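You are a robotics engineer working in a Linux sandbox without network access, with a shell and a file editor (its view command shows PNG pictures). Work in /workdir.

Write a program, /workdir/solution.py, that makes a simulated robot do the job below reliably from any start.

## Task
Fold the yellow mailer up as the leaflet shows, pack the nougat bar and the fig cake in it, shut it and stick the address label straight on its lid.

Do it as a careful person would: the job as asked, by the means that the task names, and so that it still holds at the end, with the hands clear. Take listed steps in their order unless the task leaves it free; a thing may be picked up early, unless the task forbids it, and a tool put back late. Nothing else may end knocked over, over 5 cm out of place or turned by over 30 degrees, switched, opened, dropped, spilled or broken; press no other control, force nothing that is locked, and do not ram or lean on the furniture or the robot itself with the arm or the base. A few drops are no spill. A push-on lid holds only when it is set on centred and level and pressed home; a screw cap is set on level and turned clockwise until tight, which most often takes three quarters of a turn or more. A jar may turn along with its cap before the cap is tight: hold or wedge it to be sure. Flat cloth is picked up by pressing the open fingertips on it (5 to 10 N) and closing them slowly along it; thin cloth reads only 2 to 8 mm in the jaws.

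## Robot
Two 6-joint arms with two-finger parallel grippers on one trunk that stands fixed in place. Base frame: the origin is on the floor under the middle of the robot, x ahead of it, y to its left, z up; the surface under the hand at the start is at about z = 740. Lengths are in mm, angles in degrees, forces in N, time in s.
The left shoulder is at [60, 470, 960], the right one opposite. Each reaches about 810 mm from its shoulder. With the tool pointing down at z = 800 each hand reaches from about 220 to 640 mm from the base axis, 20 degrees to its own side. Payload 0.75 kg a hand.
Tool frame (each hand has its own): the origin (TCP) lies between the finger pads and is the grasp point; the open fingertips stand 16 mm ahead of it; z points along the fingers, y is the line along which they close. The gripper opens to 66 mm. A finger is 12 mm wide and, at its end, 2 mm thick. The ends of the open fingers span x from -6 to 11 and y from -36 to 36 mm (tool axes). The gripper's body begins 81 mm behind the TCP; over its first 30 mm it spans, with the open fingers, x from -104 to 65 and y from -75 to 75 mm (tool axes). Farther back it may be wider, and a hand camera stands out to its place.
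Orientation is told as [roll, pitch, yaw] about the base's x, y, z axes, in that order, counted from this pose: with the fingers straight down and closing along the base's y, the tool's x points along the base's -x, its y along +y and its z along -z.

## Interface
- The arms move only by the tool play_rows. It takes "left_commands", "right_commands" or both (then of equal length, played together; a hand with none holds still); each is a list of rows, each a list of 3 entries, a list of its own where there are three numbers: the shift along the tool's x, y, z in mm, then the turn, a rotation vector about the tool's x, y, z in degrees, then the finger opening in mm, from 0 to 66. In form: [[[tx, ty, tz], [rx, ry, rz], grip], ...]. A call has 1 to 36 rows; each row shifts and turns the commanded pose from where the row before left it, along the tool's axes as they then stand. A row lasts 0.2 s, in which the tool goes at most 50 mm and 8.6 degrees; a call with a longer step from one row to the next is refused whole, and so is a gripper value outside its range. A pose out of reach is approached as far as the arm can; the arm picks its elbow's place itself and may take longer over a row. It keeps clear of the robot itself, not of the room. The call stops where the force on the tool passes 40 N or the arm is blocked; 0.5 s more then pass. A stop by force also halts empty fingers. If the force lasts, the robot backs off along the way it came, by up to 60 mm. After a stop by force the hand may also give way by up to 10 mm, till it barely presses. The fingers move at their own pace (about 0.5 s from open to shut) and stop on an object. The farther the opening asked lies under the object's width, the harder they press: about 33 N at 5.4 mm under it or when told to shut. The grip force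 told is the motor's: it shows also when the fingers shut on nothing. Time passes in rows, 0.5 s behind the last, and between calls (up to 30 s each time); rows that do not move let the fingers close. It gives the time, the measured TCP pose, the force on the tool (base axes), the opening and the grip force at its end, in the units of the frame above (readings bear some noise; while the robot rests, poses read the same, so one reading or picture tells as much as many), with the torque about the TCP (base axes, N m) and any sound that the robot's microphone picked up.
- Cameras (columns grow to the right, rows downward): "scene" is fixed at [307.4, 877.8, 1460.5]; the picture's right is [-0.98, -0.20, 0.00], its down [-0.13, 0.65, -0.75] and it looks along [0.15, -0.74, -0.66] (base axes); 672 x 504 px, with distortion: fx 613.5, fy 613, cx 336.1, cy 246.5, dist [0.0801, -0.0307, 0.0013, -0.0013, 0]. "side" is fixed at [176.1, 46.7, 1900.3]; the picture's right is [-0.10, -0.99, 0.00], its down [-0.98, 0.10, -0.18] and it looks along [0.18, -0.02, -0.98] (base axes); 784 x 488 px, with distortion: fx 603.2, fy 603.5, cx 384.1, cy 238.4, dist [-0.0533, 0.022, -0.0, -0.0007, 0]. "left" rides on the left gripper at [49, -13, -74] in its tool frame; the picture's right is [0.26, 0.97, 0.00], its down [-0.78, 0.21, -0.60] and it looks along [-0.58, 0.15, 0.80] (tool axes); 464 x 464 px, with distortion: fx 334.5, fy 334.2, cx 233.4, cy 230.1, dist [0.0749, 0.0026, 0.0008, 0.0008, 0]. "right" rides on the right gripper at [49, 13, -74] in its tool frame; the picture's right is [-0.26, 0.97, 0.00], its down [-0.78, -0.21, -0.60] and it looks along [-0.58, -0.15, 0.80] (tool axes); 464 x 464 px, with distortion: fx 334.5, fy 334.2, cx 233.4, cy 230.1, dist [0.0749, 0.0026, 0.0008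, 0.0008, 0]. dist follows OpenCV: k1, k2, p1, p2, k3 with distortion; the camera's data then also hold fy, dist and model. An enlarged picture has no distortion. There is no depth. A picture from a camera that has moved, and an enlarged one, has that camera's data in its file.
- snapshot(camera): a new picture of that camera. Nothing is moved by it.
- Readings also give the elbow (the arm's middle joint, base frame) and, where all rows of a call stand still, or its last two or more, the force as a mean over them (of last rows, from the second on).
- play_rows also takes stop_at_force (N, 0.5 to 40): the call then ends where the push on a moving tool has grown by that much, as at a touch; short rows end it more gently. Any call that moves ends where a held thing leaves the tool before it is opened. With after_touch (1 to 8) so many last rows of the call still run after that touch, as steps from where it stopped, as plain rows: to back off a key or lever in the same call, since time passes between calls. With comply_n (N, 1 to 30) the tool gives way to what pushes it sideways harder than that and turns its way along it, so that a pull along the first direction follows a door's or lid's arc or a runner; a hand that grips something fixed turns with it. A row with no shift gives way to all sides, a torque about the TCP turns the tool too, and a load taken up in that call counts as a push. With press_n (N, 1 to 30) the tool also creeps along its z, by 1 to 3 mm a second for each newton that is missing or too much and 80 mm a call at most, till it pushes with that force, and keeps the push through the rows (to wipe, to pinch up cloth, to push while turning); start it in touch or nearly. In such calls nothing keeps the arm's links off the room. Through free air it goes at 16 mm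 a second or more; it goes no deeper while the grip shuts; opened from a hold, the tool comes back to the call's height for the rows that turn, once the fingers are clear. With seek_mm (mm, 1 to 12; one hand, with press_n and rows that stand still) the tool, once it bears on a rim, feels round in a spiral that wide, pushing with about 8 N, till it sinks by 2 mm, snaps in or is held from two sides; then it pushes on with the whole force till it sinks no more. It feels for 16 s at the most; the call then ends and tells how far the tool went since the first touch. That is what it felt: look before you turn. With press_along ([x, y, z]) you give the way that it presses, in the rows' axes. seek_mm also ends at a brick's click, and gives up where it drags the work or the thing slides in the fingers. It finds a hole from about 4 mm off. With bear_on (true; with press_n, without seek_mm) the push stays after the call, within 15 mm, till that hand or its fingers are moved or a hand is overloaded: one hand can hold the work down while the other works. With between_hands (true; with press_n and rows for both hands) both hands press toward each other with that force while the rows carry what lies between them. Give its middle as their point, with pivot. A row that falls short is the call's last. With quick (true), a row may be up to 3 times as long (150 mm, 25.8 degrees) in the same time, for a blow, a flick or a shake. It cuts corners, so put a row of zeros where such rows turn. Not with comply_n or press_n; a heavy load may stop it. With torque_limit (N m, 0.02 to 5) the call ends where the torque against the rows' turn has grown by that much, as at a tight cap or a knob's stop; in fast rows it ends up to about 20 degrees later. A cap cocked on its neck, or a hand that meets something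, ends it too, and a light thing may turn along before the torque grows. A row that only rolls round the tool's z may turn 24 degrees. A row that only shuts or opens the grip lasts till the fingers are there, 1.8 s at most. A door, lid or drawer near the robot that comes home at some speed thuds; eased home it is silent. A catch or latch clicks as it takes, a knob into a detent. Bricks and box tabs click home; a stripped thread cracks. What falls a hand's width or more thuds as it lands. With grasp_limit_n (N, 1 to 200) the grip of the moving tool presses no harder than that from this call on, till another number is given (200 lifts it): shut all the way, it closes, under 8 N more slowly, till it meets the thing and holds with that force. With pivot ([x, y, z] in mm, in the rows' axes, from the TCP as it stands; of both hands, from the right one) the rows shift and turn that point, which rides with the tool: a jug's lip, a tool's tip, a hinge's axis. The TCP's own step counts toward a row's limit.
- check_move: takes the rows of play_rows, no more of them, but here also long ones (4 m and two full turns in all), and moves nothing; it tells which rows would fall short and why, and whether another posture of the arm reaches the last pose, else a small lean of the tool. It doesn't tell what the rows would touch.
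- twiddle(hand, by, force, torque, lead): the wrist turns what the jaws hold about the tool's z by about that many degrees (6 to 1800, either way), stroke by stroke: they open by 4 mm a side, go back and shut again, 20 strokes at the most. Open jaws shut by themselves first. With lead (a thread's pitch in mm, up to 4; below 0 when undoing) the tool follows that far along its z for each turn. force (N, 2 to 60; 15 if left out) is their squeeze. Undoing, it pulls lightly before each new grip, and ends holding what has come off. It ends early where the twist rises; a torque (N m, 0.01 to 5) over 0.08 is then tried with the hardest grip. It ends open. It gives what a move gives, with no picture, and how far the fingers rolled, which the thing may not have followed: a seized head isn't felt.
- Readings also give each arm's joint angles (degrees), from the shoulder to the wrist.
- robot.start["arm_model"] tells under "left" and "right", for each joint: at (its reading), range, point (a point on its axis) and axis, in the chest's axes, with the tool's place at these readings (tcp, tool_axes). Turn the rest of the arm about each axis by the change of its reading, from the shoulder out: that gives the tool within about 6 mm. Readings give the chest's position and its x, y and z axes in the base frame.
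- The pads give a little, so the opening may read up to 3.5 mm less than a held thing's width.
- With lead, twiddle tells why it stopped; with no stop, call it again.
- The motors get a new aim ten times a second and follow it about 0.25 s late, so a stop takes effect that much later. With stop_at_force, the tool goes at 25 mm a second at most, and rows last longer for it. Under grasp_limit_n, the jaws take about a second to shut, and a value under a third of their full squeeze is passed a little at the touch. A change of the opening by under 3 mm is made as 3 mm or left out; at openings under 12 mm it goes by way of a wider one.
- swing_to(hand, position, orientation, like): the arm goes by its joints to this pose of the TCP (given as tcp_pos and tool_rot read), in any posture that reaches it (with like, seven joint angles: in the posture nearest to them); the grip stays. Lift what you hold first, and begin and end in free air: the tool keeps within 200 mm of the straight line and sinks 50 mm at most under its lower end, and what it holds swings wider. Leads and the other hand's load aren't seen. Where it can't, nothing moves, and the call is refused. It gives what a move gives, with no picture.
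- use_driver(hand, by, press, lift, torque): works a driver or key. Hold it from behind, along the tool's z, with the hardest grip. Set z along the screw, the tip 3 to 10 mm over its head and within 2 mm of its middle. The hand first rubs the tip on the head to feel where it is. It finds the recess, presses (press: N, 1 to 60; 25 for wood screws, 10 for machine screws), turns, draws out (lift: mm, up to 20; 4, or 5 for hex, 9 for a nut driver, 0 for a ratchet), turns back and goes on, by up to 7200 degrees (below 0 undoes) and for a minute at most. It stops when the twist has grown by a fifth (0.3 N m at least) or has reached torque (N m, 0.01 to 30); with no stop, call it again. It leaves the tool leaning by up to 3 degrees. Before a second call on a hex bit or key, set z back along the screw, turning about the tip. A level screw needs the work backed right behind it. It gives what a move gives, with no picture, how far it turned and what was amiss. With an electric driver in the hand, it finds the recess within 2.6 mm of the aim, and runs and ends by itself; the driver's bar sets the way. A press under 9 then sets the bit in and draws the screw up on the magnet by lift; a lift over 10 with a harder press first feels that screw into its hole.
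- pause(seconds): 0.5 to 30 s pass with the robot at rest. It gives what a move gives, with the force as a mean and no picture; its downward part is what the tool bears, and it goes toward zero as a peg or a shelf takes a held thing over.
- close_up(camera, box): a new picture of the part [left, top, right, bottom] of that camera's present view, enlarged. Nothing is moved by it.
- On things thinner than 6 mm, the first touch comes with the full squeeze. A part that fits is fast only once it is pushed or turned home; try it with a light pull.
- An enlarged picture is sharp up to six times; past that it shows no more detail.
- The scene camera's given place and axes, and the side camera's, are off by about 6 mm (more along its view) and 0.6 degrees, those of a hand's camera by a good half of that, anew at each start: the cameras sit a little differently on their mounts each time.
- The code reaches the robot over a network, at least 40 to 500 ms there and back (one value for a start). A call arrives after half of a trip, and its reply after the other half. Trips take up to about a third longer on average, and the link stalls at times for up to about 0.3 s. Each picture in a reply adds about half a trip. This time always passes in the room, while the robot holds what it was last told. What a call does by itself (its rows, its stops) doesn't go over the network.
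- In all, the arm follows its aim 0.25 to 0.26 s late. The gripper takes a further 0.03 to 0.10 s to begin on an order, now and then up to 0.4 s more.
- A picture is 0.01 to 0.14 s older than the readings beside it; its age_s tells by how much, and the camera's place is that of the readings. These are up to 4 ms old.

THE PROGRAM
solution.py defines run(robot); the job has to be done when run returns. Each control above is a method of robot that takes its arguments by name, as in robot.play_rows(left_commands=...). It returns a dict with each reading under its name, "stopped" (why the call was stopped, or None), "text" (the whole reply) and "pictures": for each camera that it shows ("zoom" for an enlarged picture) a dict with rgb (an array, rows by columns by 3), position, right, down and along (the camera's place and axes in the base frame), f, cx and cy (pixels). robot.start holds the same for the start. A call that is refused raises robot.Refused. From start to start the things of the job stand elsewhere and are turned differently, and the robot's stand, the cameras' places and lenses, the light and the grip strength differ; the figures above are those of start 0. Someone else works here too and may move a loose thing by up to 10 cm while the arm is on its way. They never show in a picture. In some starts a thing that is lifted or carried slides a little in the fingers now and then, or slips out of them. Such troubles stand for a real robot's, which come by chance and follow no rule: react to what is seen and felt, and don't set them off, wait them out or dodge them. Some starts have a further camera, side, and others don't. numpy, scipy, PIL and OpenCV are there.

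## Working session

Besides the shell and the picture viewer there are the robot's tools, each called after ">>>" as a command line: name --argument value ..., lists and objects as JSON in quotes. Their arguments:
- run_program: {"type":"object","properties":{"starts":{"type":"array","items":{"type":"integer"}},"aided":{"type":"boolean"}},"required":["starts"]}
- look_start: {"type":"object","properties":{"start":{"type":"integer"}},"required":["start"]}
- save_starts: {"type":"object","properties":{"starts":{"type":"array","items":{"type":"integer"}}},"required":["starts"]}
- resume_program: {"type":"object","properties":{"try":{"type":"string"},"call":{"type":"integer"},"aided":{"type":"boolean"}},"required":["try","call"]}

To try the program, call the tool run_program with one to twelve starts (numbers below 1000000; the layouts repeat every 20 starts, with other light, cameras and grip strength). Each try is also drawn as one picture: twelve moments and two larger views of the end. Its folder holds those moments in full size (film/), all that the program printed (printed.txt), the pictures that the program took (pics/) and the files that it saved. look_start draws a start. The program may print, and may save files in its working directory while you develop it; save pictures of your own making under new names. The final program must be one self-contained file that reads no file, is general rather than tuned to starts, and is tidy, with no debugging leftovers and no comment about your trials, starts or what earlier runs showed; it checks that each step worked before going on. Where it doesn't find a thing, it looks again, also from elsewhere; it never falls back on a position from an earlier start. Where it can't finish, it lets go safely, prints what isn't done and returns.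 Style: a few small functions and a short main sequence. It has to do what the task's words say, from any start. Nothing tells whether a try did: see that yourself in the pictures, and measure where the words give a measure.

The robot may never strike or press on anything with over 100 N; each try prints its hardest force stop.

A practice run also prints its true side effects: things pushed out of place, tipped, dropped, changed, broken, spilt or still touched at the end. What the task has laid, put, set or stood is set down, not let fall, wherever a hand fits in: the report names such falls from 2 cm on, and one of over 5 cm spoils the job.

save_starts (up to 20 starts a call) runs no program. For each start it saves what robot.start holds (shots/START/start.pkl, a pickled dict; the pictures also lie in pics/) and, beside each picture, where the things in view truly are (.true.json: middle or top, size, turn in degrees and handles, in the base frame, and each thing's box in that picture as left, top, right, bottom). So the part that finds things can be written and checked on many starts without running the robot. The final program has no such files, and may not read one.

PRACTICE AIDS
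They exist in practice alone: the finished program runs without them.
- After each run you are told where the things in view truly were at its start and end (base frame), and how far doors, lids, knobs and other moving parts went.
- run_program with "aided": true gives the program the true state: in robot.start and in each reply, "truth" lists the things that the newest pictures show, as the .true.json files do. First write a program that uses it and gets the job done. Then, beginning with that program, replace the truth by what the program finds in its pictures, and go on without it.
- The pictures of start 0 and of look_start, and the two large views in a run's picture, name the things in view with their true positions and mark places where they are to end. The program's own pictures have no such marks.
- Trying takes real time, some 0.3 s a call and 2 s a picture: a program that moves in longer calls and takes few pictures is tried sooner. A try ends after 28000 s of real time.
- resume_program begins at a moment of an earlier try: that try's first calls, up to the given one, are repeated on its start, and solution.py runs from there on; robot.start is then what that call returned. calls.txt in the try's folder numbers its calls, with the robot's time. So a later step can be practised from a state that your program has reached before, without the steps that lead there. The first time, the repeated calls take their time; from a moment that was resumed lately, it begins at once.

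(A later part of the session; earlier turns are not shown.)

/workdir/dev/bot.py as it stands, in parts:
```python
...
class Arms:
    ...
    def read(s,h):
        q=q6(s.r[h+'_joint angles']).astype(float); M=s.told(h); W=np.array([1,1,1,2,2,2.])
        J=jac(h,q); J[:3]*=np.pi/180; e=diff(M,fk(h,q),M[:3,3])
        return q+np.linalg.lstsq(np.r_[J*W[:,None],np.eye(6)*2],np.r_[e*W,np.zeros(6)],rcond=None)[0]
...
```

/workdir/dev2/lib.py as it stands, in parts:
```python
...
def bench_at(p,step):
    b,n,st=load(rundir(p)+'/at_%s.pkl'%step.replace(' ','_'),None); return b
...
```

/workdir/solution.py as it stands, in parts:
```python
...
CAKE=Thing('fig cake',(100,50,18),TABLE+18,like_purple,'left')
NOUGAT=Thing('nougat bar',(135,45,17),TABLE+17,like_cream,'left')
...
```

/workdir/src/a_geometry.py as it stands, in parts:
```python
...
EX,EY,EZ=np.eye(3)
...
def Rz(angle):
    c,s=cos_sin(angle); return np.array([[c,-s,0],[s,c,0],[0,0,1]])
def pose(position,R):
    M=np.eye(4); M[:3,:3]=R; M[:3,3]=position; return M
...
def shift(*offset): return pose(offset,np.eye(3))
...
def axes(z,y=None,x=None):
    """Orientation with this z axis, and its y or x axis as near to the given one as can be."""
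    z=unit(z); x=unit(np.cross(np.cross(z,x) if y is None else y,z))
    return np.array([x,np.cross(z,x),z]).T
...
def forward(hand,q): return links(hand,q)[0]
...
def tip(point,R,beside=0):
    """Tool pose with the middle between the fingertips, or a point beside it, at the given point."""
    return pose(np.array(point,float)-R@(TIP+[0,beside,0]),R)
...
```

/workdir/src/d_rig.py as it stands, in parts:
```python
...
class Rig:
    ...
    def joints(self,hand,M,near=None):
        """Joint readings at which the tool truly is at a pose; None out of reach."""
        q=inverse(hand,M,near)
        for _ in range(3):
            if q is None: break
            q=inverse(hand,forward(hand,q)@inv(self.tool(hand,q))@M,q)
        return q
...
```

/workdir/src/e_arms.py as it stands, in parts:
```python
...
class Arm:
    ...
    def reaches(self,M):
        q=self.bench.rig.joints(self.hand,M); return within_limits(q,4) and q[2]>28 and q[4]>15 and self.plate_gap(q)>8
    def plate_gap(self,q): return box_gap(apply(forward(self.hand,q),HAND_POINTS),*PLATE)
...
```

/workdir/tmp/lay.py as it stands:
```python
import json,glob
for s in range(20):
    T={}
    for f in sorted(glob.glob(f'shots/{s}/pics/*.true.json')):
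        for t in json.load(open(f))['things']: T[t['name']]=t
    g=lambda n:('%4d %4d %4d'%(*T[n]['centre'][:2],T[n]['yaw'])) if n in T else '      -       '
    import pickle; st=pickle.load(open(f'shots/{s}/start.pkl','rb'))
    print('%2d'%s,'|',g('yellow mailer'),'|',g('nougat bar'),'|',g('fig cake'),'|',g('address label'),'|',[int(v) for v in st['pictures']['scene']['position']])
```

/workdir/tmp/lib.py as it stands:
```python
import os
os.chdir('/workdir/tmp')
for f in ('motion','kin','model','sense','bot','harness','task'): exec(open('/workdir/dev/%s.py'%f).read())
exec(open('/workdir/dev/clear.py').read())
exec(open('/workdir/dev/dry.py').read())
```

```bash
cd /workdir && cat src/m_label.py src/y_recover.py src/z_main.py dev2/harness.py; cat n.sh mk.sh
```

```text
LID_TOP=61.
def label_grasp(tilt,roll):
    """Tool pose, in the label's frame, that pinches the corner which stands out from the feeder."""
    return tip([28,-17,0],Rz(80)@Rx(-tilt)@axes(EY,y=roll*EZ))
def label_pose(where):
    """The label's pose with its y toward the feeder."""
    return where if where[0,1]>0 else where@about([0,0,0],Rz(180))
def take_label(bench):
    """Pulls the label off the feeder. Gives which way up the hand is."""
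    arm=bench.arms[LABEL.hand]; where=label_pose(sight(bench,LABEL)); lid=bench.mailer.pose@shift(0,0,LID_TOP)
    def room(way):
        joints=[bench.rig.joints(arm.hand,M@label_grasp(*way)) for M in (where@shift(30,-5,0),where@shift(0,-30,6),lid)]
        return min(14,*[arm.plate_gap(q) if within_limits(q,3) else -1 for q in joints])
    tilt,roll=max([(tilt,roll) for tilt in (20,28,36,44) for roll in (1,-1)],key=room); note('label way',tilt,roll,room((tilt,roll)))
    def at(*offset,grip=None): return Aim(where@shift(*offset)@label_grasp(tilt,roll),grip)
    arm.travel(at(40,-25,45,grip=24)); arm.go(at(30,-5,0),step=12); arm.settle(); arm.go(at(0,0,0),step=8); arm.settle(); tr(bench,'at label',arm.q.round())
    arm.set_grip(0); arm.go(at(0,-30,6),step=4); arm.go(at(0,-35,60)); return roll
def stick_label(bench):
    """One hand lays the label's far end on the lid; the other holds it there, and then presses all of it down."""
    left,right=bench.arms.values(); roll=take_label(bench); lid=bench.mailer.pose@shift(0,0,LID_TOP); slip=np.eye(4)
    def hold(x,height,tilt=20,grip=None): return Aim(lid@shift(x,0,height)@inv(slip)@label_grasp(tilt,roll),grip)
    def dab(x,height,force=0): return Aim(lid@tip([x,0,height],lean(30,0,90)),30,-force*EZ)
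    right.travel(hold(0,70)); right.go(hold(0,45)); right.settle()
    for M in left.view_poses(lid[:3,3],270,10)[:1]: left.travel(Aim(M,66),wait=1)
    bench.look('label'); lid=bench.mailer.pose@shift(0,0,LID_TOP)
    hanging=right.at()@inv(label_grasp(20,roll))@shift(0,0,-2)@about([28,-17,0],Rz(80)@Rx(-25)@Rz(-80))
    rating,seen=spot(bench,LABEL,bench.pictures(apply(hanging,corners((-50,50),(-40,40),[0]))),hanging,24,24)
    if rating<.4: raise Trouble('the label is not in the fingers')
    slip=inv(hanging)@seen; note('slip',slip[:3,3],yaw_of(slip))
    left.travel(dab(-70,50)); right.go(hold(-7,39)); right.settle()
    right.go(hold(-7,30),hold(-3,19),step=3); right.settle(); right.go(hold(0,9,24),step=3); right.settle(); tr(bench,'low')
    left.go(dab(-28,13)); left.settle(); left.go(dab(-28,3),dab(-28,3,8),step=4,wait=1); tr(bench,'held')
    right.go(hold(0,12,24,8),wait=2); right.go(hold(30,17,24),step=4); right.go(hold(100,70,24))
    for x in (-14,0,14,30):
        left.unload(); left.go(dab(x-7,15)); left.go(dab(x,9),dab(x,3),dab(x,3,8),step=4,wait=1); tr(bench,'dab')
    left.unload(); left.go(dab(20,60)); left.park(); right.park(); bench.look('labelled'); lid=bench.mailer.pose@shift(0,0,LID_TOP)
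    rating,seen=spot(bench,LABEL,bench.pictures(apply(lid,corners((-90,90),(-60,60),[0]))),lid,40,24); note('stuck',apart(seen,lid))
    if rating<.4: raise Trouble('the label is not on the lid')
def withdraw(arm):
    """A hand puts back what it carries, lets go and gets out of the way."""
    arm.hold=None; arm.forget_aim()
    if arm.picked_at is not None and arm.squeeze()>1.5 and arm.width()>10:
        with suppress(Trouble): arm.travel(Aim(shift(0,0,50)@arm.picked_at)); arm.go(Aim(arm.picked_at),step=8)
    arm.picked_at=None; arm.set_grip(min(arm.width()+16,66),grasp_limit_n=200)
    if arm.idle(): return
    for way_out in (arm.back_off,arm.rise):
        with suppress(Trouble): way_out(45)
    arm.park()
def set_down(bench,before):
    """Clears the hands away, except those that still hold the mailer: they set it down where it was before."""
    holders=[arm for arm in bench.arms.values() if arm.hold and arm.hold.panel!='tuck' and arm.width()>.8]
    for arm in bench.arms.values():
        if arm not in holders: withdraw(arm)
    if holders:
        bench.mailer.pose=holders[0].aim()@inv(holders[0].hold.pose())@bench.mailer.pose
        angles={name:max(before.angles[name],45) for name in (arm.hold.end.name(arm.hold.panel) for arm in holders)}
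        carry(bench,before.pose,**angles); carry(bench,press=12,wait=1)
def start_over(bench,before,holds):
    """Gets back to how things stood before a step, as far as the creases let it."""
    set_down(bench,before)
    for arm in bench.arms.values():
        if arm.hold and arm.hold not in holds: withdraw(arm)
    if before is None: return
    mailer=bench.mailer; bent={name:angle-before.angles[name] for name,angle in mailer.angles.items() if abs(angle-before.angles[name])>8}
    for name in bent: mailer.doubt[name]=14
    if not any(arm.hold for arm in bench.arms.values()): mailer.pose=on_table(*mailer.pose[:2,3],yaw_of(mailer.pose))
    bench.look('again',or_else=[{name:before.angles[name]+share*bend for name,bend in bent.items()} for share in (0,.35,.7)])
    for hold in holds:
        if not hold.end.near.hold:
            take(hold.end,hold.panel,hold.grasp); carry(bench,before.pose,**{hold.end.name(hold.panel):before.angles[hold.end.name(hold.panel)]})
            carry(bench,press=12,wait=1); bench.look('held again')
def attempt(bench,name,step,*arguments):
    """Does a step, again if need be. Tells whether it worked; if not, the hands have let go."""
    holds=[arm.hold for arm in bench.arms.values() if arm.hold]; before=bench.mailer and Mailer(bench.mailer.pose,bench.mailer.angles)
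    for tried in range(6):
        try:
            bench.tries=tried
            if tried: start_over(bench,before,holds)
            step(*arguments); return True
        except (Trouble,bench.robot.Refused) as trouble: print(f'{name}: {trouble}'); note('TROUBLE',trouble,'#%d'%CALLS[0],true_angles())
    with suppress(Trouble,bench.robot.Refused): set_down(bench,before)
    for arm in bench.arms.values():
        with suppress(Trouble,bench.robot.Refused): withdraw(arm)
    return False
def survey(bench):
    for arm in bench.arms.values(): arm.park()
    bench.find_blank()
def fold_ears(end,farthest):
    for wall in ('front','back'):
        for extra in (0,8,14):
            if end[wall+' ear']<72: fold_ear(end,wall,min(farthest+extra,172))
        if end[wall+' ear']<65: raise Trouble(f'the {end.hand} {wall} ear does not stay folded')
def steps(bench):
    left,right=End(bench,'left'),End(bench,'right')
    return [('survey',survey,bench),('calibrate left',bench.calibrate,left.near),('calibrate right',bench.calibrate,right.near),('feeder',map_feeder,bench),('place',place_blank,bench),
        ('front',raise_front,left),('crease',crease_front,left),('back',raise_back,right),
        ('left ears',fold_ears,left,146),('left side',roll_side,left),('left tabs',seat_tabs,left),('left top',press_top,left),('left hold',take_side,left),('slide',slide_to,bench,385,100),
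        ('right ears',fold_ears,right,165),('right side',roll_side,right),('right tabs',seat_tabs,right),('right top',press_top,right),('centre',slide_to,bench,395,90),
        ('right wing',fold_wing,right),('right hold',take_side,right),('firm',slide_to,bench,395,90),('left wing',fold_wing,left),('leave',leave_side,right),
        ('cake',pack,bench,CAKE,10,25.5,23,24),('nougat',pack,bench,NOUGAT,6,-21.5,25,-8),('shut',shut_lid,left),('label',stick_label,bench)]
import pickle,time,traceback,os
np.set_printoptions(precision=1,suppress=True,linewidth=200)
NOTES=open('notes.txt','w'); LOOKS=[]; TRUTH={}; CALLS=[0]; SPENT=[0,0]
def note(*a,only=True):
    if only: print(*a,file=NOTES,flush=True)
LONG={'wall top':'top','inner wall':'inner','outer wall':'outer','lid wing':'wing','front wall':'front','back wall':'back','tuck flap':'tuck'}
def short(n): return {'back ear':'be','front ear':'fe','outer':'ou','top':'to','inner':'in','wing':'wi'}[n.split(' ',1)[1]]+n[0].upper() if ' ' in n else n
class Tape:
    def __init__(s,robot,start): s.robot=robot; s.Refused=robot.Refused; s.start=start
    def __getattr__(s,name):
        def call(**k):
            t=time.time(); r=getattr(s.robot,name)(**k); CALLS[0]+=1; SPENT[name=='play_rows']+=time.time()-t
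            if name=='play_rows': TRUTH.clear()
            for x in r.get('truth') or []:
                n=x['name']
                if 'now' in x:
                    n=n[14:]
                    for a,b in LONG.items(): n=n.replace(a,b)
                    TRUTH[n]=x['now']; TRUTH['@'+n]=x
                else: TRUTH[n]=x
            return r
        return call
def true_angles(): return ' '.join('%s=%.0f'%(short(n),TRUTH[n]) for n in NAMES[1:] if n in TRUTH and abs(TRUTH[n])>1.5 and not n.endswith(MUTE[0]))
MUTE=[()]
def mute(name): MUTE[0]=() if name in ('survey','calibrate left','calibrate right','feeder','place','front','crease','back','left ears','left side','left tabs','left top') else ('left outer','left top','left inner','left back ear','left front ear') if name in ('left hold','slide','right ears','right side','right tabs','right top') else ('outer','top','inner','ear')
def tr(b,tag='',*more):
    o=[]
    for h,a in b.arms.items():
        if not a.idle(): o.append('%s e%s w%.1f g%.0f'%(h[0].upper(),(a.at()[:3,3]-a.aim()[:3,3]).round().astype(int),a.width(),a.squeeze()))
    note(' .',tag,'#%d'%CALLS[0],true_angles(),*o,b.reading.get('heard',''),*more)
def checked(b,fit,tag):
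    m=fit.mailer(); t=TRUTH.get('yellow mailer'); p=m.pose
    e='' if not t else 'e%s'%np.r_[p[:2,3]-t['centre'][:2],wrap(yaw_of(p)-t['yaw'])].round().astype(int)
    angs=' '.join('%s=%.0f%s'%(short(n),m.angles[n],('(%.0f)'%TRUTH[n] if n in TRUTH and abs(TRUTH[n]-m.angles[n])>3 else '')+'?'*int(sp>3)) for n,sp in zip(NAMES[1:],fit.spread[6:]) if (abs(m.angles[n])>4 or abs(TRUTH.get(n,0))>4) and not n.endswith(MUTE[0]))
    note('look',tag,'#%d'%CALLS[0],''.join(c.name[:2] for c in fit.cameras),'%.2f'%fit.score(),np.r_[p[:3,3]-[0,0,TABLE],yaw_of(p)].round().astype(int),e,angs)
    LOOKS.append(dict(tag=tag,call=CALLS[0],truth=dict(TRUTH),belief=(fit.belief.pose,dict(fit.belief.angles)),doubt=fit.doubt[:22],seen=(m.pose,m.angles),
        cams=[{**c.__dict__,'rgb':cv2.imencode('.jpg',c.rgb.astype(np.uint8),[cv2.IMWRITE_JPEG_QUALITY,95])[1],'hidden':cv2.imencode('.png',c.hidden)[1]} for c in fit.cameras]))
KINDS=('Bench','Arm','Rig','Mailer','Camera','Hold','End')
class Saver(pickle.Pickler):
    def persistent_id(s,o):
        if isinstance(o,Tape): return 'robot'
        if isinstance(o,type) and o.__name__ in KINDS: return o.__name__
def load(path,tape):
    u=type('Loader',(pickle.Unpickler,),{'persistent_load':lambda s,i:tape if i=='robot' else globals()[i]})(open(path,'rb')); return u.load()
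def save(b,name):
    with open('at_%s.pkl'%name.replace(' ','_'),'wb') as f: Saver(f).dump((b,CALLS[0],b.robot.start))
def mark(b,name):
    if len(getattr(b,'surveyed',[])) and name not in ('survey','calibrate left','calibrate right','feeder'): b.surveyed=[]
    save(b,name); note('==',name,'#%d'%CALLS[0],'t',b.reading['time'],'wall %.0f'%(time.time()-T0),'pic %.0f rows %.0f cpu %.0f'%(*SPENT,time.process_time()))
T0=time.time()
class Done(Exception): pass
def run(robot):
    tape=Tape(robot,robot.start); first=None
    if RESUME:
        got=[(load('/workdir/runs/%s/at_%s.pkl'%(d,n.replace(' ','_')),tape),n,d) for d,n in RESUME]
        (b,CALLS[0],tape.start),first,d=min(got,key=lambda g:abs(g[0][0].reading['time']-robot.start['time'])+np.abs(np.subtract(g[0][0].reading['left_tcp_pos'],robot.start['left_tcp_pos'])).sum()); note('resumed',d,first)
    else:
        if NOSIDE==1 or NOSIDE==2 and round(robot.start['left_tcp_pos'][0]*10)%3==0: tape.start={**robot.start,'pictures':{k:v for k,v in robot.start['pictures'].items() if k!='side'}}
        b=Bench(tape)
    try:
        todo=steps(b); names=[s[0] for s in todo]
        for name,step,*arguments in todo[names.index(first) if first else 0:]:
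            mark(b,name); mute(name)
            if name==UNTIL: break
            if not attempt(b,name,step,*arguments): note('GAVE UP'); break
        else: mark(b,'end')
    except Done: note('DONE')
    except Trouble as e: note('TROUBLE',e,'#%d'%CALLS[0]); print('TROUBLE',name,e)
    except Exception: note(traceback.format_exc()); print(traceback.format_exc()[-600:])
    finally: pickle.dump(LOOKS,open('looks.pkl','wb'))
def spotted(thing,cameras,rating,where):
    t=TRUTH.get(thing.name); e='' if not t else 'e%s'%np.r_[where[:2,3]-t['centre'][:2],where[2,3]-t['foot_top_z'][1],wrap(yaw_of(where)-t['yaw'],180)].round().astype(int)
    note('spot',thing.name,'#%d'%CALLS[0],''.join(c.name[:2] for c in cameras),'%.2f'%rating,np.r_[where[:3,3],yaw_of(where)].round().astype(int),e)
    LOOKS.append(dict(tag=thing.name,call=CALLS[0],block=(thing.size,where),cams=[{**c.__dict__,'rgb':cv2.imencode('.jpg',c.rgb.astype(np.uint8))[1],'hidden':cv2.imencode('.png',c.hidden)[1]} for c in cameras]))
def tabs(end):
    try: P=panel_poses({n:TRUTH.get(end.hand+n[5:] if n.startswith('right') else n,0) for n in NAMES[1:]}); return 'tab %.1f %.1f to %.1f f %s'%(*apply(P['right inner'],[223.5,0,1.4])[::2],TRUTH[end.hand+' top'],TRUTH.get('front'))
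    except Exception: return ''
#!/bin/bash
# n.sh RUNPREFIX [FROM [TO]] : notes between two step marks
for d in $(ls -d /workdir/runs/$1*); do echo "--- $(basename $d)"
awk -v a="== ${2:-place} #" -v b="== ${3:-zzz} #" 'index($0,a)==1{p=1} p{print} index($0,b)==1{p=0}' $d/notes.txt | grep -v "${SKIP:-zzzz}" | sed 's/  */ /g; s/\[ /[/g; s/ t [0-9.]* wall/ wall/' | cut -c1-${W:-170}; done
#!/bin/bash
# usage: [UNTIL=step] [NOSIDE=1] [EXP=file] mk.sh [RUN STEP [RUN STEP ...]]
cd /workdir; cat src/*.py dev2/harness.py $EXP > solution.py; echo "RESUME=[]" >> solution.py
while [ -n "$1" ]; do d=$(basename $(ls -d runs/$1* | head -1)); echo "RESUME+=[('$d','$2')]" >> solution.py; echo $d $(grep "^== $2 #" runs/$d/notes.txt | cut -c1-40); shift; shift; done
echo "UNTIL='$UNTIL'; NOSIDE=${NOSIDE:-0}" >> solution.py
python3 -m py_compile solution.py
```

```bash
cd /workdir && W=260 ./n.sh 080_start117 cake | head -40; W=260 ./n.sh 080_start143 cake | head -20; python3 tmp/lay.py
```

```text
--- 080_start117
== cake #435 wall 2586 pic 198 rows 2284 cpu 93
spot fig cake #437 scsi 0.69 [366 353 758 4] e[-1 -3 0 -1]
spot fig cake #439 le 1.00 [366 353 758 4] e[-1 -3 0 -1]
spot fig cake #443 le 0.95 [365 352 758 4] e[-2 -4 0 -1]
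 . around #452 front=89 back=90 wiL=94 L e[2 -2 2] w65.5 g0 
 . gripped #453 front=89 back=90 wiL=94 L e[6 -3 4] w48.7 g5 
look packing #461 scsileri 0.81 [393 87 0 -90] e[-1 -2 0] front=88 back=91 wiL=94 wiR=94
 . above #464 front=89 back=90 wiL=94 L e[2 -1 -1] w48.7 g6 
 . low #467 front=89 back=90 L e[1 3 0] w48.7 g6 
 . let go #468 front=89 back=90 L e[1 3 0] w62.7 g0 
look packed #474 scsileri 0.89 [396 88 0 -91] e[-1 -2 0] front=89 back=91 wiL=94 wiR=90
{'name': 'fig cake', 'centre': [424.0, 90.0, 752.0], 'size': [100.0, 50.0, 18.0], 'yaw': -90.0, 'tilt': 0, 'foot_top_z': [743.0, 761.0]} {'name': 'yellow mailer', 'centre': [397.0, 90.0, 741.0], 'size': [196.0, 118.0, 3.0], 'yaw': -91.0, 'tilt': 0, 'foot_top_z
== nougat #474 wall 2704 pic 210 rows 2385 cpu 98
spot nougat bar #476 scsi 0.67 [233 468 757 7] e[-3 -3 0 0]
spot nougat bar #478 le 0.94 [236 468 757 7] e[0 -3 0 0]
TEXT ["left hand out of reach, approached as far as the arm can: row 30 (row 30: the arm would meet the robot's body; short by 5.0 mm and 2.0 degrees)"]
TROUBLE an arm fell short of its aim #479 front=89 back=90 wiL=94
look again #488 scsileri 0.89 [396 88 0 -91] e[-1 -2 0] front=89 back=91 wiL=94 wiR=90
spot nougat bar #490 scsi 0.67 [233 468 757 7] e[-3 -3 0 0]
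spot nougat bar #492 le 0.90 [235 468 757 7] e[-1 -3 0 0]
TEXT ["left hand out of reach, approached as far as the arm can: row 30 (row 30: the arm would meet the robot's body; short by 13.0 mm and 8.0 degrees)"]
TROUBLE an arm fell short of its aim #493 front=89 back=90 wiL=94
look again #502 scsileri 0.90 [396 88 0 -91] e[-1 -2 0] front=89 back=91 wiL=94 wiR=90
spot nougat bar #504 scsi 0.65 [233 468 757 7] e[-3 -3 0 0]
spot nougat bar #506 le 0.90 [235 468 757 7] e[-1 -3 0 0]
TEXT ["left hand out of reach, approached as far as the arm can: row 30 (row 30: the arm would meet the robot's body; short by 12.0 mm and 6.0 degrees)"]
TROUBLE an arm fell short of its aim #507 front=89 back=90 wiL=94
look again #516 scsileri 0.91 [396 88 0 -91] e[-1 -2 0] front=89 back=91 wiL=94 wiR=90
spot nougat bar #518 scsi 0.67 [233 468 757 7] e[-3 -3 0 0]
spot nougat bar #520 le 0.90 [234 468 757 7] e[-2 -3 0 0]
TEXT ["left hand out of reach, approached as far as the arm can: row 30 (row 30: the arm would meet the robot's body; short by 13.0 mm and 7.0 degrees)"]
TROUBLE an arm fell short of its aim #521 front=89 back=90 wiL=94
look again #530 scsileri 0.91 [396 88 0 -91] e[-1 -2 0] front=89 back=91 wiL=94 wiR=90
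spot nougat bar #532 scsi 0.68 [233 468 757 7] e[-3 -3 0 0]
spot nougat bar #534 le 0.95 [235 467 757 7] e[-1 -4 0 0]
TEXT ["left hand out of reach, approached as far as the arm can: row 30 (row 30: the arm would meet the robot's body; short by 12.0 mm and 7.0 degrees)"]
TROUBLE an arm fell short of its aim #535 front=89 back=90 wiL=94
look again #544 scsileri 0.91 [396 88 0 -91] e[-1 -2 0] front=89 back=91 wiL=94 wiR=90
spot nougat bar #546 scsi 0.67 [233 468 757 7] e[-3 -3 0 0]
--- 080_start143
== cake #447 wall 2667 pic 246 rows 2314 cpu 95
spot fig cake #449 scsi 1.00 [238 415 758 26] e[0 -4 0 0]
spot fig cake #451 le 0.90 [238 416 758 26] e[0 -3 0 0]
spot fig cake #454 le 0.70 [237 417 758 26] e[-1 -2 0 0]
TEXT ["left hand out of reach, approached as far as the arm can: row 1 (row 1: the arm would meet the robot's body; short by 4.0 mm and 0.0 degrees)"]
TROUBLE an arm fell short of its aim #455 front=90 back=90 wiL=93
look again #464 scsileri 0.90 [394 89 0 -90] e[0 -1 0] front=89 back=91 wiL=91 wiR=89
spot fig cake #466 scsi 1.00 [238 415 758 26] e[0 -4 0 0]
spot fig cake #468 le 1.00 [239 416 758 27] e[1 -3 0 1]
spot fig cake #472 le 0.75 [237 416 758 26] e[-1 -3 0 0]
TEXT ["left hand out of reach, approached as far as the arm can: row 1 (row 1: the arm would meet the robot's body; short by 9.0 mm and 1.0 degrees)"]
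TROUBLE an arm fell short of its aim #473 front=90 back=90 wiL=93
look again #482 scsileri 0.91 [394 89 0 -90] e[0 -1 0] front=89 back=91 wiL=91 wiR=88
spot fig cake #484 scsi 1.00 [238 415 758 27] e[0 -4 0 1]
spot fig cake #486 le 1.00 [239 416 758 27] e[1 -3 0 1]
spot fig cake #490 le 0.75 [238 417 758 26] e[0 -2 0 0]
TEXT ["left hand out of reach, approached as far as the arm can: row 1 (row 1: the arm would meet the robot's body; short by 10.0 mm and 1.0 degrees)"]
TROUBLE an arm fell short of its aim #491 front=90 back=90 wiL=93
look again #500 scsileri 0.90 [394 89 0 -90] e[0 -1 0] front=89 back=91 wiL=91 wiR=88
 0 |  324  -52  -77 |  542  318  -71 |  403  312   29 |  391 -365 -125 | [307, 877, 1460]
 1 |  514   -8   89 |  523  313 -134 |  381  317   62 |  394 -289 -103 | [-306, 946, 2253]
 2 |  498   13   91 |  408  324  156 |  525  443  117 |  421 -281 -109 | [99, 857, 1566]
 3 |  233  138  -81 |  449  485  -53 |  238  419 -154 |  465 -336  -73 | [81, 1180, 1713]
 4 |  346   89 -155 |  496  336  102 |  253  360 -156 |  246 -306  -70 | [339, -515, 1708]
 5 |  340   -4 -116 |  457  350 -177 |  298  340    9 |  510 -318 -110 | [-38, 1190, 2142]
 6 |  293    1 -102 |  381  505  155 |  289  340  135 |  347 -287  -77 | [80, 789, 1523]
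 7 |  295   36 -105 |  451  324  111 |  308  386  -15 |  396 -347  -78 | [126, 614, 1684]
 8 |  354  -46  -77 |  476  322  155 |  397  473   17 |  485 -268  -84 | [751, -357, 1669]
 9 |  331   -2  172 |  267  380 -151 |  432  287   11 |  391 -366  -63 | [-272, 683, 1939]
10 |  360  169  174 |  460  310  -13 |  487  407 -175 |  468 -319  -58 | [262, 943, 1411]
11 |  333   -6  -96 |  501  412   69 |  291  330  147 |  477 -396  -68 | [581, 749, 1519]
12 |  400   37   61 |  433  518   79 |  287  420  -59 |  429 -290  -79 | [34, 894, 1528]
13 |  352   33 -171 |  372  493  -62 |  391  322 -119 |  344 -318  -85 | [156, 889, 1548]
14 |  311  121  -84 |  556  412  -69 |  407  398  109 |  466 -327  -55 | [224, 920, 1394]
15 |  328   93  -89 |  535  417 -134 |  511  614  117 |  383 -261  -93 | [128, 1006, 1448]
16 |  345  136 -122 |  529  378  163 |  306  571  108 |  303 -289 -100 | [99, 27, 1882]
17 |  322   10  -80 |  236  471    7 |  367  356 -175 |  292 -278  -91 | [-299, 960, 1666]
18 |  332   57  -64 |  465  350   77 |  233  334  106 |  331 -349  -76 | [272, 885, 1535]
19 |  256   45 -116 |  355  379   10 |  438  526  -45 |  293 -313  -82 | [138, 961, 1457]
```

```bash
cd /workdir && ls runs/080_start117 | head -50; sed -n 476,484p runs/080_start117/calls.txt | cut -c1-400; cat dev2/lib.py; W=260 ./n.sh 080_start143 cake | tail -12
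```

```text
at_back.pkl
at_cake.pkl
at_calibrate_left.pkl
at_calibrate_right.pkl
at_centre.pkl
at_crease.pkl
at_feeder.pkl
at_firm.pkl
at_front.pkl
at_leave.pkl
at_left_ears.pkl
at_left_hold.pkl
at_left_side.pkl
at_left_tabs.pkl
at_left_top.pkl
at_left_wing.pkl
at_nougat.pkl
at_place.pkl
at_right_ears.pkl
at_right_hold.pkl
at_right_side.pkl
at_right_tabs.pkl
at_right_top.pkl
at_right_wing.pkl
at_slide.pkl
at_survey.pkl
calls.txt
film
film.png
looks.pkl
notes.txt
pics
printed.txt
solution.py
476 746.6 s close_up
477 752.8 s play_rows
478 752.9 s snapshot
479 759.9 s play_rows
480 761.3 s play_rows
481 762.2 s play_rows
482 763.2 s play_rows
483 766.4 s play_rows
484 768.0 s play_rows
import sys,glob,pickle,os,json
os.makedirs('/workdir/tmp/fake',exist_ok=True); os.chdir('/workdir/tmp/fake')
for f in sorted(glob.glob('/workdir/src/*.py')): exec(open(f).read())
exec(open('/workdir/dev2/harness.py').read().replace("open('notes.txt','w')","sys.stdout"))
def rundir(p): return sorted(glob.glob('/workdir/runs/%s*'%('' if p=='-' else p)))[-1]
def cam_of(d):
    c=Camera.__new__(Camera); c.__dict__.update(d); c.rgb=cv2.imdecode(d['rgb'],1).astype(np.float32); c.hidden=cv2.imdecode(d['hidden'],0); return c
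def looks(p): return pickle.load(open(rundir(p)+'/looks.pkl','rb'))
def bench_at(p,step):
    b,n,st=load(rundir(p)+'/at_%s.pkl'%step.replace(' ','_'),None); return b
def overlay(c,m,size=400,pad=25,dots=True):
    im=(255*(c.rgb[...,::-1]/255)**.75).astype(np.uint8).copy()
    if dots: im[c.hidden>0]=(im[c.hidden>0]*.8).astype(np.uint8)+np.uint8([25,0,0])
    panel,place,along,across,kind=visible_edges(m.frames(),c.pose[:3,3]); uv=c.project(place)
    lo=np.clip(uv.min(0)-pad,0,c.size-20).astype(int); hi=np.clip(uv.max(0)+pad,20,c.size).astype(int); k=size/(hi-lo).max()
    im=cv2.resize(im[lo[1]:hi[1],lo[0]:hi[0]],None,fx=k,fy=k,interpolation=cv2.INTER_AREA if k<1 else cv2.INTER_CUBIC)
    if dots:
        for p,kd in zip((uv-lo+.5)*k-.5,kind): cv2.circle(im,tuple(np.round(p).astype(int).tolist()),1,[(255,0,255),(0,0,255),(255,80,0)][kd],-1)
    o=np.zeros((size,size,3),np.uint8); o[:im.shape[0],:im.shape[1]]=im[:size,:size]; return o
def block_overlay(c,block,size=330):
    im=c.rgb[...,::-1].astype(np.uint8).copy(); im[c.hidden>0]=(im[c.hidden>0]*.8).astype(np.uint8)+np.uint8([25,0,0]); sz,w=block
    uv=c.project(apply(w,np.array([[1,1,0],[1,-1,0],[-1,-1,0],[-1,1,0]])*sz/2)); cv2.polylines(im,[(uv*16).astype(np.int32)],True,(0,0,255),1,16,4)
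    k=size/c.size.max(); return cv2.resize(im,None,fx=k,fy=k,interpolation=cv2.INTER_AREA)
def sheet(ims,cols):
    H=max(i.shape[0] for i in ims); W=max(i.shape[1] for i in ims); ims=[np.pad(i,((0,H-i.shape[0]),(0,W-i.shape[1]),(0,0))) for i in ims]
    ims=ims+[ims[0]*0]*(-len(ims)%cols); cv2.imwrite('/workdir/tmp/a.png',np.vstack([np.hstack(ims[i:i+cols]) for i in range(0,len(ims),cols)]))
def map_image(b,places=(),k=3):
    H=b.heights(); im=cv2.applyColorMap((H*18).astype(np.uint8),cv2.COLORMAP_JET); im[H==0]=255; im=cv2.resize(im,None,fx=k,fy=k,interpolation=0)
    im=np.pad(im,((10*k,0),(0,0),(0,0)),constant_values=200)
    for i,p in enumerate(places):
        for q in apply(blank_pose(p),MARK_PLACE[MARK_BEYOND<0]): cv2.circle(im,(int((q[1]-MAP_Y[0]+5)/CELL*k),int((q[0]-MAP_X[0]+105)/CELL*k)),0,[(0,150,0),(255,0,255),(0,0,0)][min(i,1)+(i==len(places)-1)],-1)
    return im[::-1,::-1].copy()
spot fig cake #520 scsi 1.00 [238 415 758 26] e[0 -4 0 0]
spot fig cake #522 le 1.00 [238 416 758 26] e[0 -3 0 0]
spot fig cake #526 le 0.75 [238 417 758 26] e[0 -2 0 0]
TEXT ["left hand out of reach, approached as far as the arm can: row 1 (row 1: the arm would meet the robot's body; short by 9.0 mm and 1.0 degrees)"]
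TROUBLE an arm fell short of its aim #527 front=90 back=90 wiL=93
look again #536 scsileri 0.90 [394 89 0 -90] e[0 -1 0] front=89 back=91 wiL=91 wiR=88
spot fig cake #538 scsi 1.00 [238 415 758 26] e[0 -4 0 0]
spot fig cake #540 le 1.00 [239 416 758 27] e[1 -3 0 1]
spot fig cake #544 le 0.75 [237 417 758 26] e[-1 -2 0 0]
TEXT ["left hand out of reach, approached as far as the arm can: row 1 (row 1: the arm would meet the robot's body; short by 10.0 mm and 1.0 degrees)"]
TROUBLE an arm fell short of its aim #545 front=90 back=90 wiL=93
GAVE UP
```

```bash
cd /workdir && cat > tmp/t1.py <<'E'
exec(open('/workdir/dev2/lib.py').read())
for run,step,thing,wh,depth in (('080_start117','nougat',NOUGAT,pose([236,468,757],Rz(7)),6),('080_start143','cake',CAKE,pose([238,416,758],Rz(26)),10)):
    b=bench_at(run,step); arm=b.arms['left']
    for skew in (0,7,-7):
        for side in (1,-1):
            M=wh@tip([0,0,-depth],Rz(skew)@axes(-EZ,y=side*EY))
            for h in (0,18,50,70):
                q=b.rig.joints('left',shift(0,0,h)@M)
                print(run,skew,side,h,q.round(),arm.reaches(shift(0,0,h)@M),round(arm.plate_gap(q)), forward('left',q)[:3,3].round())
E
python3 tmp/t1.py; cat src/d_rig.py | head -70
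```

```text
080_start117 0 1 0 [ -0.   6. 157.  -1.  17.   6.] False 1 [239. 471. 766.]
080_start117 0 1 18 [ -0.   0. 157.  -1.  23.   6.] True 12 [239. 471. 784.]
080_start117 0 1 50 [ -0.  -9. 155.  -1.  33.   6.] True 41 [239. 472. 816.]
080_start117 0 1 70 [ -0. -14. 154.  -1.  40.   6.] True 47 [239. 472. 836.]
080_start117 0 -1 0 [   0.    5.  158.   -1.   16. -174.] False 17 [234. 470. 766.]
080_start117 0 -1 18 [   0.   -0.  158.   -1.   22. -174.] False 29 [234. 471. 784.]
080_start117 0 -1 50 [   0.  -10.  156.   -1.   33. -173.] False 35 [234. 471. 816.]
080_start117 0 -1 70 [   0.  -15.  155.   -1.   40. -173.] False 43 [234. 472. 836.]
080_start117 7 1 0 [ -0.   6. 157.  -1.  17.  13.] False 0 [239. 471. 766.]
080_start117 7 1 18 [ -0.   0. 157.  -1.  23.  13.] True 12 [239. 472. 784.]
080_start117 7 1 50 [ -0.  -9. 155.  -1.  33.  13.] True 36 [239. 472. 816.]
080_start117 7 1 70 [ -0. -14. 154.  -1.  40.  13.] True 43 [239. 473. 836.]
080_start117 7 -1 0 [   0.    5.  158.   -1.   16. -167.] True 17 [234. 470. 766.]
080_start117 7 -1 18 [   0.   -0.  158.   -1.   22. -166.] True 24 [234. 470. 784.]
080_start117 7 -1 50 [   0.  -10.  156.   -1.   33. -166.] True 29 [234. 471. 816.]
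080_start117 7 -1 70 [   0.  -15.  155.   -1.   40. -166.] True 38 [234. 471. 836.]
080_start117 -7 1 0 [  0.   6. 157.  -1.  17.  -1.] False 2 [239. 470. 766.]
080_start117 -7 1 18 [  0.   0. 157.  -1.  23.  -1.] True 12 [239. 471. 784.]
080_start117 -7 1 50 [  0.  -9. 155.  -1.  33.  -0.] True 44 [239. 472. 816.]
080_start117 -7 1 70 [ -0. -14. 154.  -1.  40.  -0.] True 50 [239. 472. 836.]
080_start117 -7 -1 0 [   0.    5.  158.   -1.   16. -181.] False 17 [234. 470. 766.]
080_start117 -7 -1 18 [   0.   -0.  158.   -1.   22. -181.] False 33 [234. 471. 784.]
080_start117 -7 -1 50 [   0.  -10.  156.   -1.   33. -181.] False 38 [234. 472. 816.]
080_start117 -7 -1 70 [  -0.  -15.  155.   -1.   40. -180.] False 46 [234. 472. 836.]
080_start143 0 1 0 [ 14.   9. 155.   3.  17.  39.] False 2 [240. 422. 760.]
080_start143 0 1 18 [ 14.   3. 155.   3.  22.  39.] False 7 [240. 422. 778.]
080_start143 0 1 50 [ 14.  -6. 154.   3.  33.  39.] True 25 [240. 420. 810.]
080_start143 0 1 70 [ 14. -11. 153.   3.  39.  39.] True 33 [240. 420. 830.]
080_start143 0 -1 0 [  15.    8.  156.    3.   17. -140.] False 4 [236. 420. 760.]
080_start143 0 -1 18 [  15.    3.  156.    3.   22. -140.] True 11 [236. 420. 778.]
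080_start143 0 -1 50 [  15.   -6.  154.    3.   32. -140.] True 20 [235. 418. 810.]
080_start143 0 -1 70 [  15.  -11.  153.    3.   39. -140.] True 28 [235. 417. 830.]
080_start143 7 1 0 [ 14.   9. 155.   3.  17.  46.] False 4 [240. 423. 760.]
080_start143 7 1 18 [ 14.   3. 155.   3.  22.  46.] False 8 [240. 422. 778.]
080_start143 7 1 50 [ 14.  -6. 154.   3.  33.  46.] True 22 [240. 421. 810.]
080_start143 7 1 70 [ 14. -11. 153.   3.  39.  46.] True 30 [239. 420. 830.]
080_start143 7 -1 0 [  15.    8.  156.    3.   17. -133.] False 0 [236. 420. 760.]
080_start143 7 -1 18 [  15.    3.  156.    3.   22. -133.] True 10 [236. 419. 778.]
080_start143 7 -1 50 [  15.   -6.  154.    3.   32. -133.] True 16 [235. 418. 810.]
080_start143 7 -1 70 [  15.  -11.  153.    3.   39. -132.] True 26 [235. 417. 830.]
080_start143 -7 1 0 [ 14.   9. 155.   3.  17.  32.] False 2 [240. 422. 760.]
080_start143 -7 1 18 [ 14.   3. 155.   3.  22.  32.] False 7 [240. 421. 778.]
080_start143 -7 1 50 [ 14.  -6. 154.   3.  33.  32.] True 29 [240. 420. 810.]
080_start143 -7 1 70 [ 14. -11. 153.   3.  39.  33.] True 37 [240. 419. 830.]
080_start143 -7 -1 0 [  15.    8.  156.    3.   16. -147.] True 11 [236. 421. 760.]
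080_start143 -7 -1 18 [  15.    3.  156.    3.   22. -147.] True 14 [236. 420. 778.]
080_start143 -7 -1 50 [  15.   -6.  155.    3.   32. -147.] True 23 [235. 418. 810.]
080_start143 -7 -1 70 [  15.  -11.  153.    3.   39. -147.] True 31 [235. 418. 830.]
ARM_DOUBT=np.r_[1.5,1.5,1.5,4,2,3,0,.08,.08,.2,.3,0,6,6,6,.5,.5,.5,3,3,3,.35,.35,.35]
FIXED_CAMERA_DOUBT=np.array([8,8,10,.6,.6,.6])
MIDDLE=np.array([400,0,TABLE])
def told_pose(reading,hand):
    turn=Rotation.from_euler('xyz',reading[hand+'_tool_rot'],degrees=True).as_matrix()
    return pose(reading[hand+'_tcp_pos'],turn@np.diag([-1,1,-1]))
def told_joints(reading,hand):
    """The joint readings, refined by the finer reading of the tool's pose."""
    q=np.delete(reading[hand+'_joint angles'],2).astype(float); told=told_pose(reading,hand); weight=np.repeat([1,2],3)
    slope=jacobian(hand,q)*(weight*np.repeat([np.pi/180,1],3))[:,None]; error=change_between(told,forward(hand,q),told[:3,3])*weight
    return q+np.linalg.solve(slope.T@slope+4*np.eye(6),slope.T@error)
def weight_torques(hand,q):
    tool,points,directions=links(hand,q); masses=np.array([(points[1]+points[2])/2,(points[2]+points[3])/2,points[3]+tool[:3,2]*85])
    levers=np.array([(masses[first:]-point).sum(0) for point,first in zip(points,(0,0,1,2,2,2))])
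    return .0085*(levers[:,0]*directions[:,1]-levers[:,1]*directions[:,0])
def robust_fit(residuals,x):
    """Least squares in which residuals beyond 2 count less."""
    for _ in range(3):
        error=residuals(x); slope=np.array([residuals(x+step)-error for step in np.eye(len(x))/100]).T*100; weight=np.ones(len(error))
        for _ in range(8):
            step=-np.linalg.solve(slope.T*weight@slope,slope.T@(weight*error)); weight=2/np.hypot(2,error+slope@step)
        x=x+step
    return x
class Rig:
    """Where the hands and cameras truly are, given what they read.

    An arm's errors are its joints' offsets, their sag under its weight, the shift of its foot and that of its camera.
    """
    def __init__(self,start):
        told={name:Camera(picture).pose for name,picture in start['pictures'].items()}
        self.mount={hand:inv(told_pose(start,hand))@told.pop(hand) for hand in HANDS}
        self.told=told; self.fixed=dict(told); self.errors={hand:np.zeros(len(ARM_DOUBT)) for hand in HANDS}; self.views=[]
    def tool(self,hand,q,errors=None):
        errors=self.errors[hand] if errors is None else errors
        return nudge(forward(hand,q+errors[:6]+errors[6:12]*weight_torques(hand,q)),errors[12:18],MIDDLE)
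    def camera(self,hand,q,errors=None):
        errors=self.errors[hand] if errors is None else errors
        return self.tool(hand,q,errors)@nudge(self.mount[hand],errors[18:])
    def joints(self,hand,M,near=None):
        """Joint readings at which the tool truly is at a pose; None out of reach."""
        q=inverse(hand,M,near)
        for _ in range(3):
            if q is None: break
            q=inverse(hand,forward(hand,q)@inv(self.tool(hand,q))@M,q)
        return q
    def add_view(self,hand,q,fit,where):
        """Notes how a hand's camera saw the mailer while it lay at a known pose."""
        covariance=fit.covariance[:6,:6]+np.diag([.5,.5,.5,.1,.1,.1])**2; seen=inv(fit.cameras[0].pose)@fit.mailer().pose
        self.views.append([where,hand,q,seen,np.linalg.cholesky(np.linalg.inv(covariance)).T])
    def solve(self):
        """Fits the arms' errors to all views. Gives the shift of the whole scene that goes with them."""
        def unpack(x):
            return about(MIDDLE,Rz(x[2]))@shift(x[0],x[1],0),dict(zip(HANDS,x[3:].reshape(2,-1)*ARM_DOUBT))
        def residuals(x):
            moved,errors=unpack(x); parts=[x[3:]]
            for where,hand,q,seen,weight in self.views:
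                parts.append(weight@change_between(self.camera(hand,q,errors[hand])@seen,moved@where,where[:3,3]))
            for name,told in self.told.items(): parts.append(change_between(moved@self.fixed[name],told,told[:3,3])/FIXED_CAMERA_DOUBT)
            return np.concatenate(parts)
        x=robust_fit(residuals,np.concatenate([np.zeros(3)]+[self.errors[hand]/(ARM_DOUBT+1e-9) for hand in HANDS])); moved,self.errors=unpack(x)
        self.fixed={name:moved@where for name,where in self.fixed.items()}
        for view in self.views: view[0]=moved@view[0]
        note('solve',len(self.views),round((4*(np.sqrt(1+(residuals(np.r_[0,0,0,x[3:]])/2)**2)-1)).sum(),1),x[:3],*[self.errors[hand][:6] for hand in HANDS])
        return moved
```

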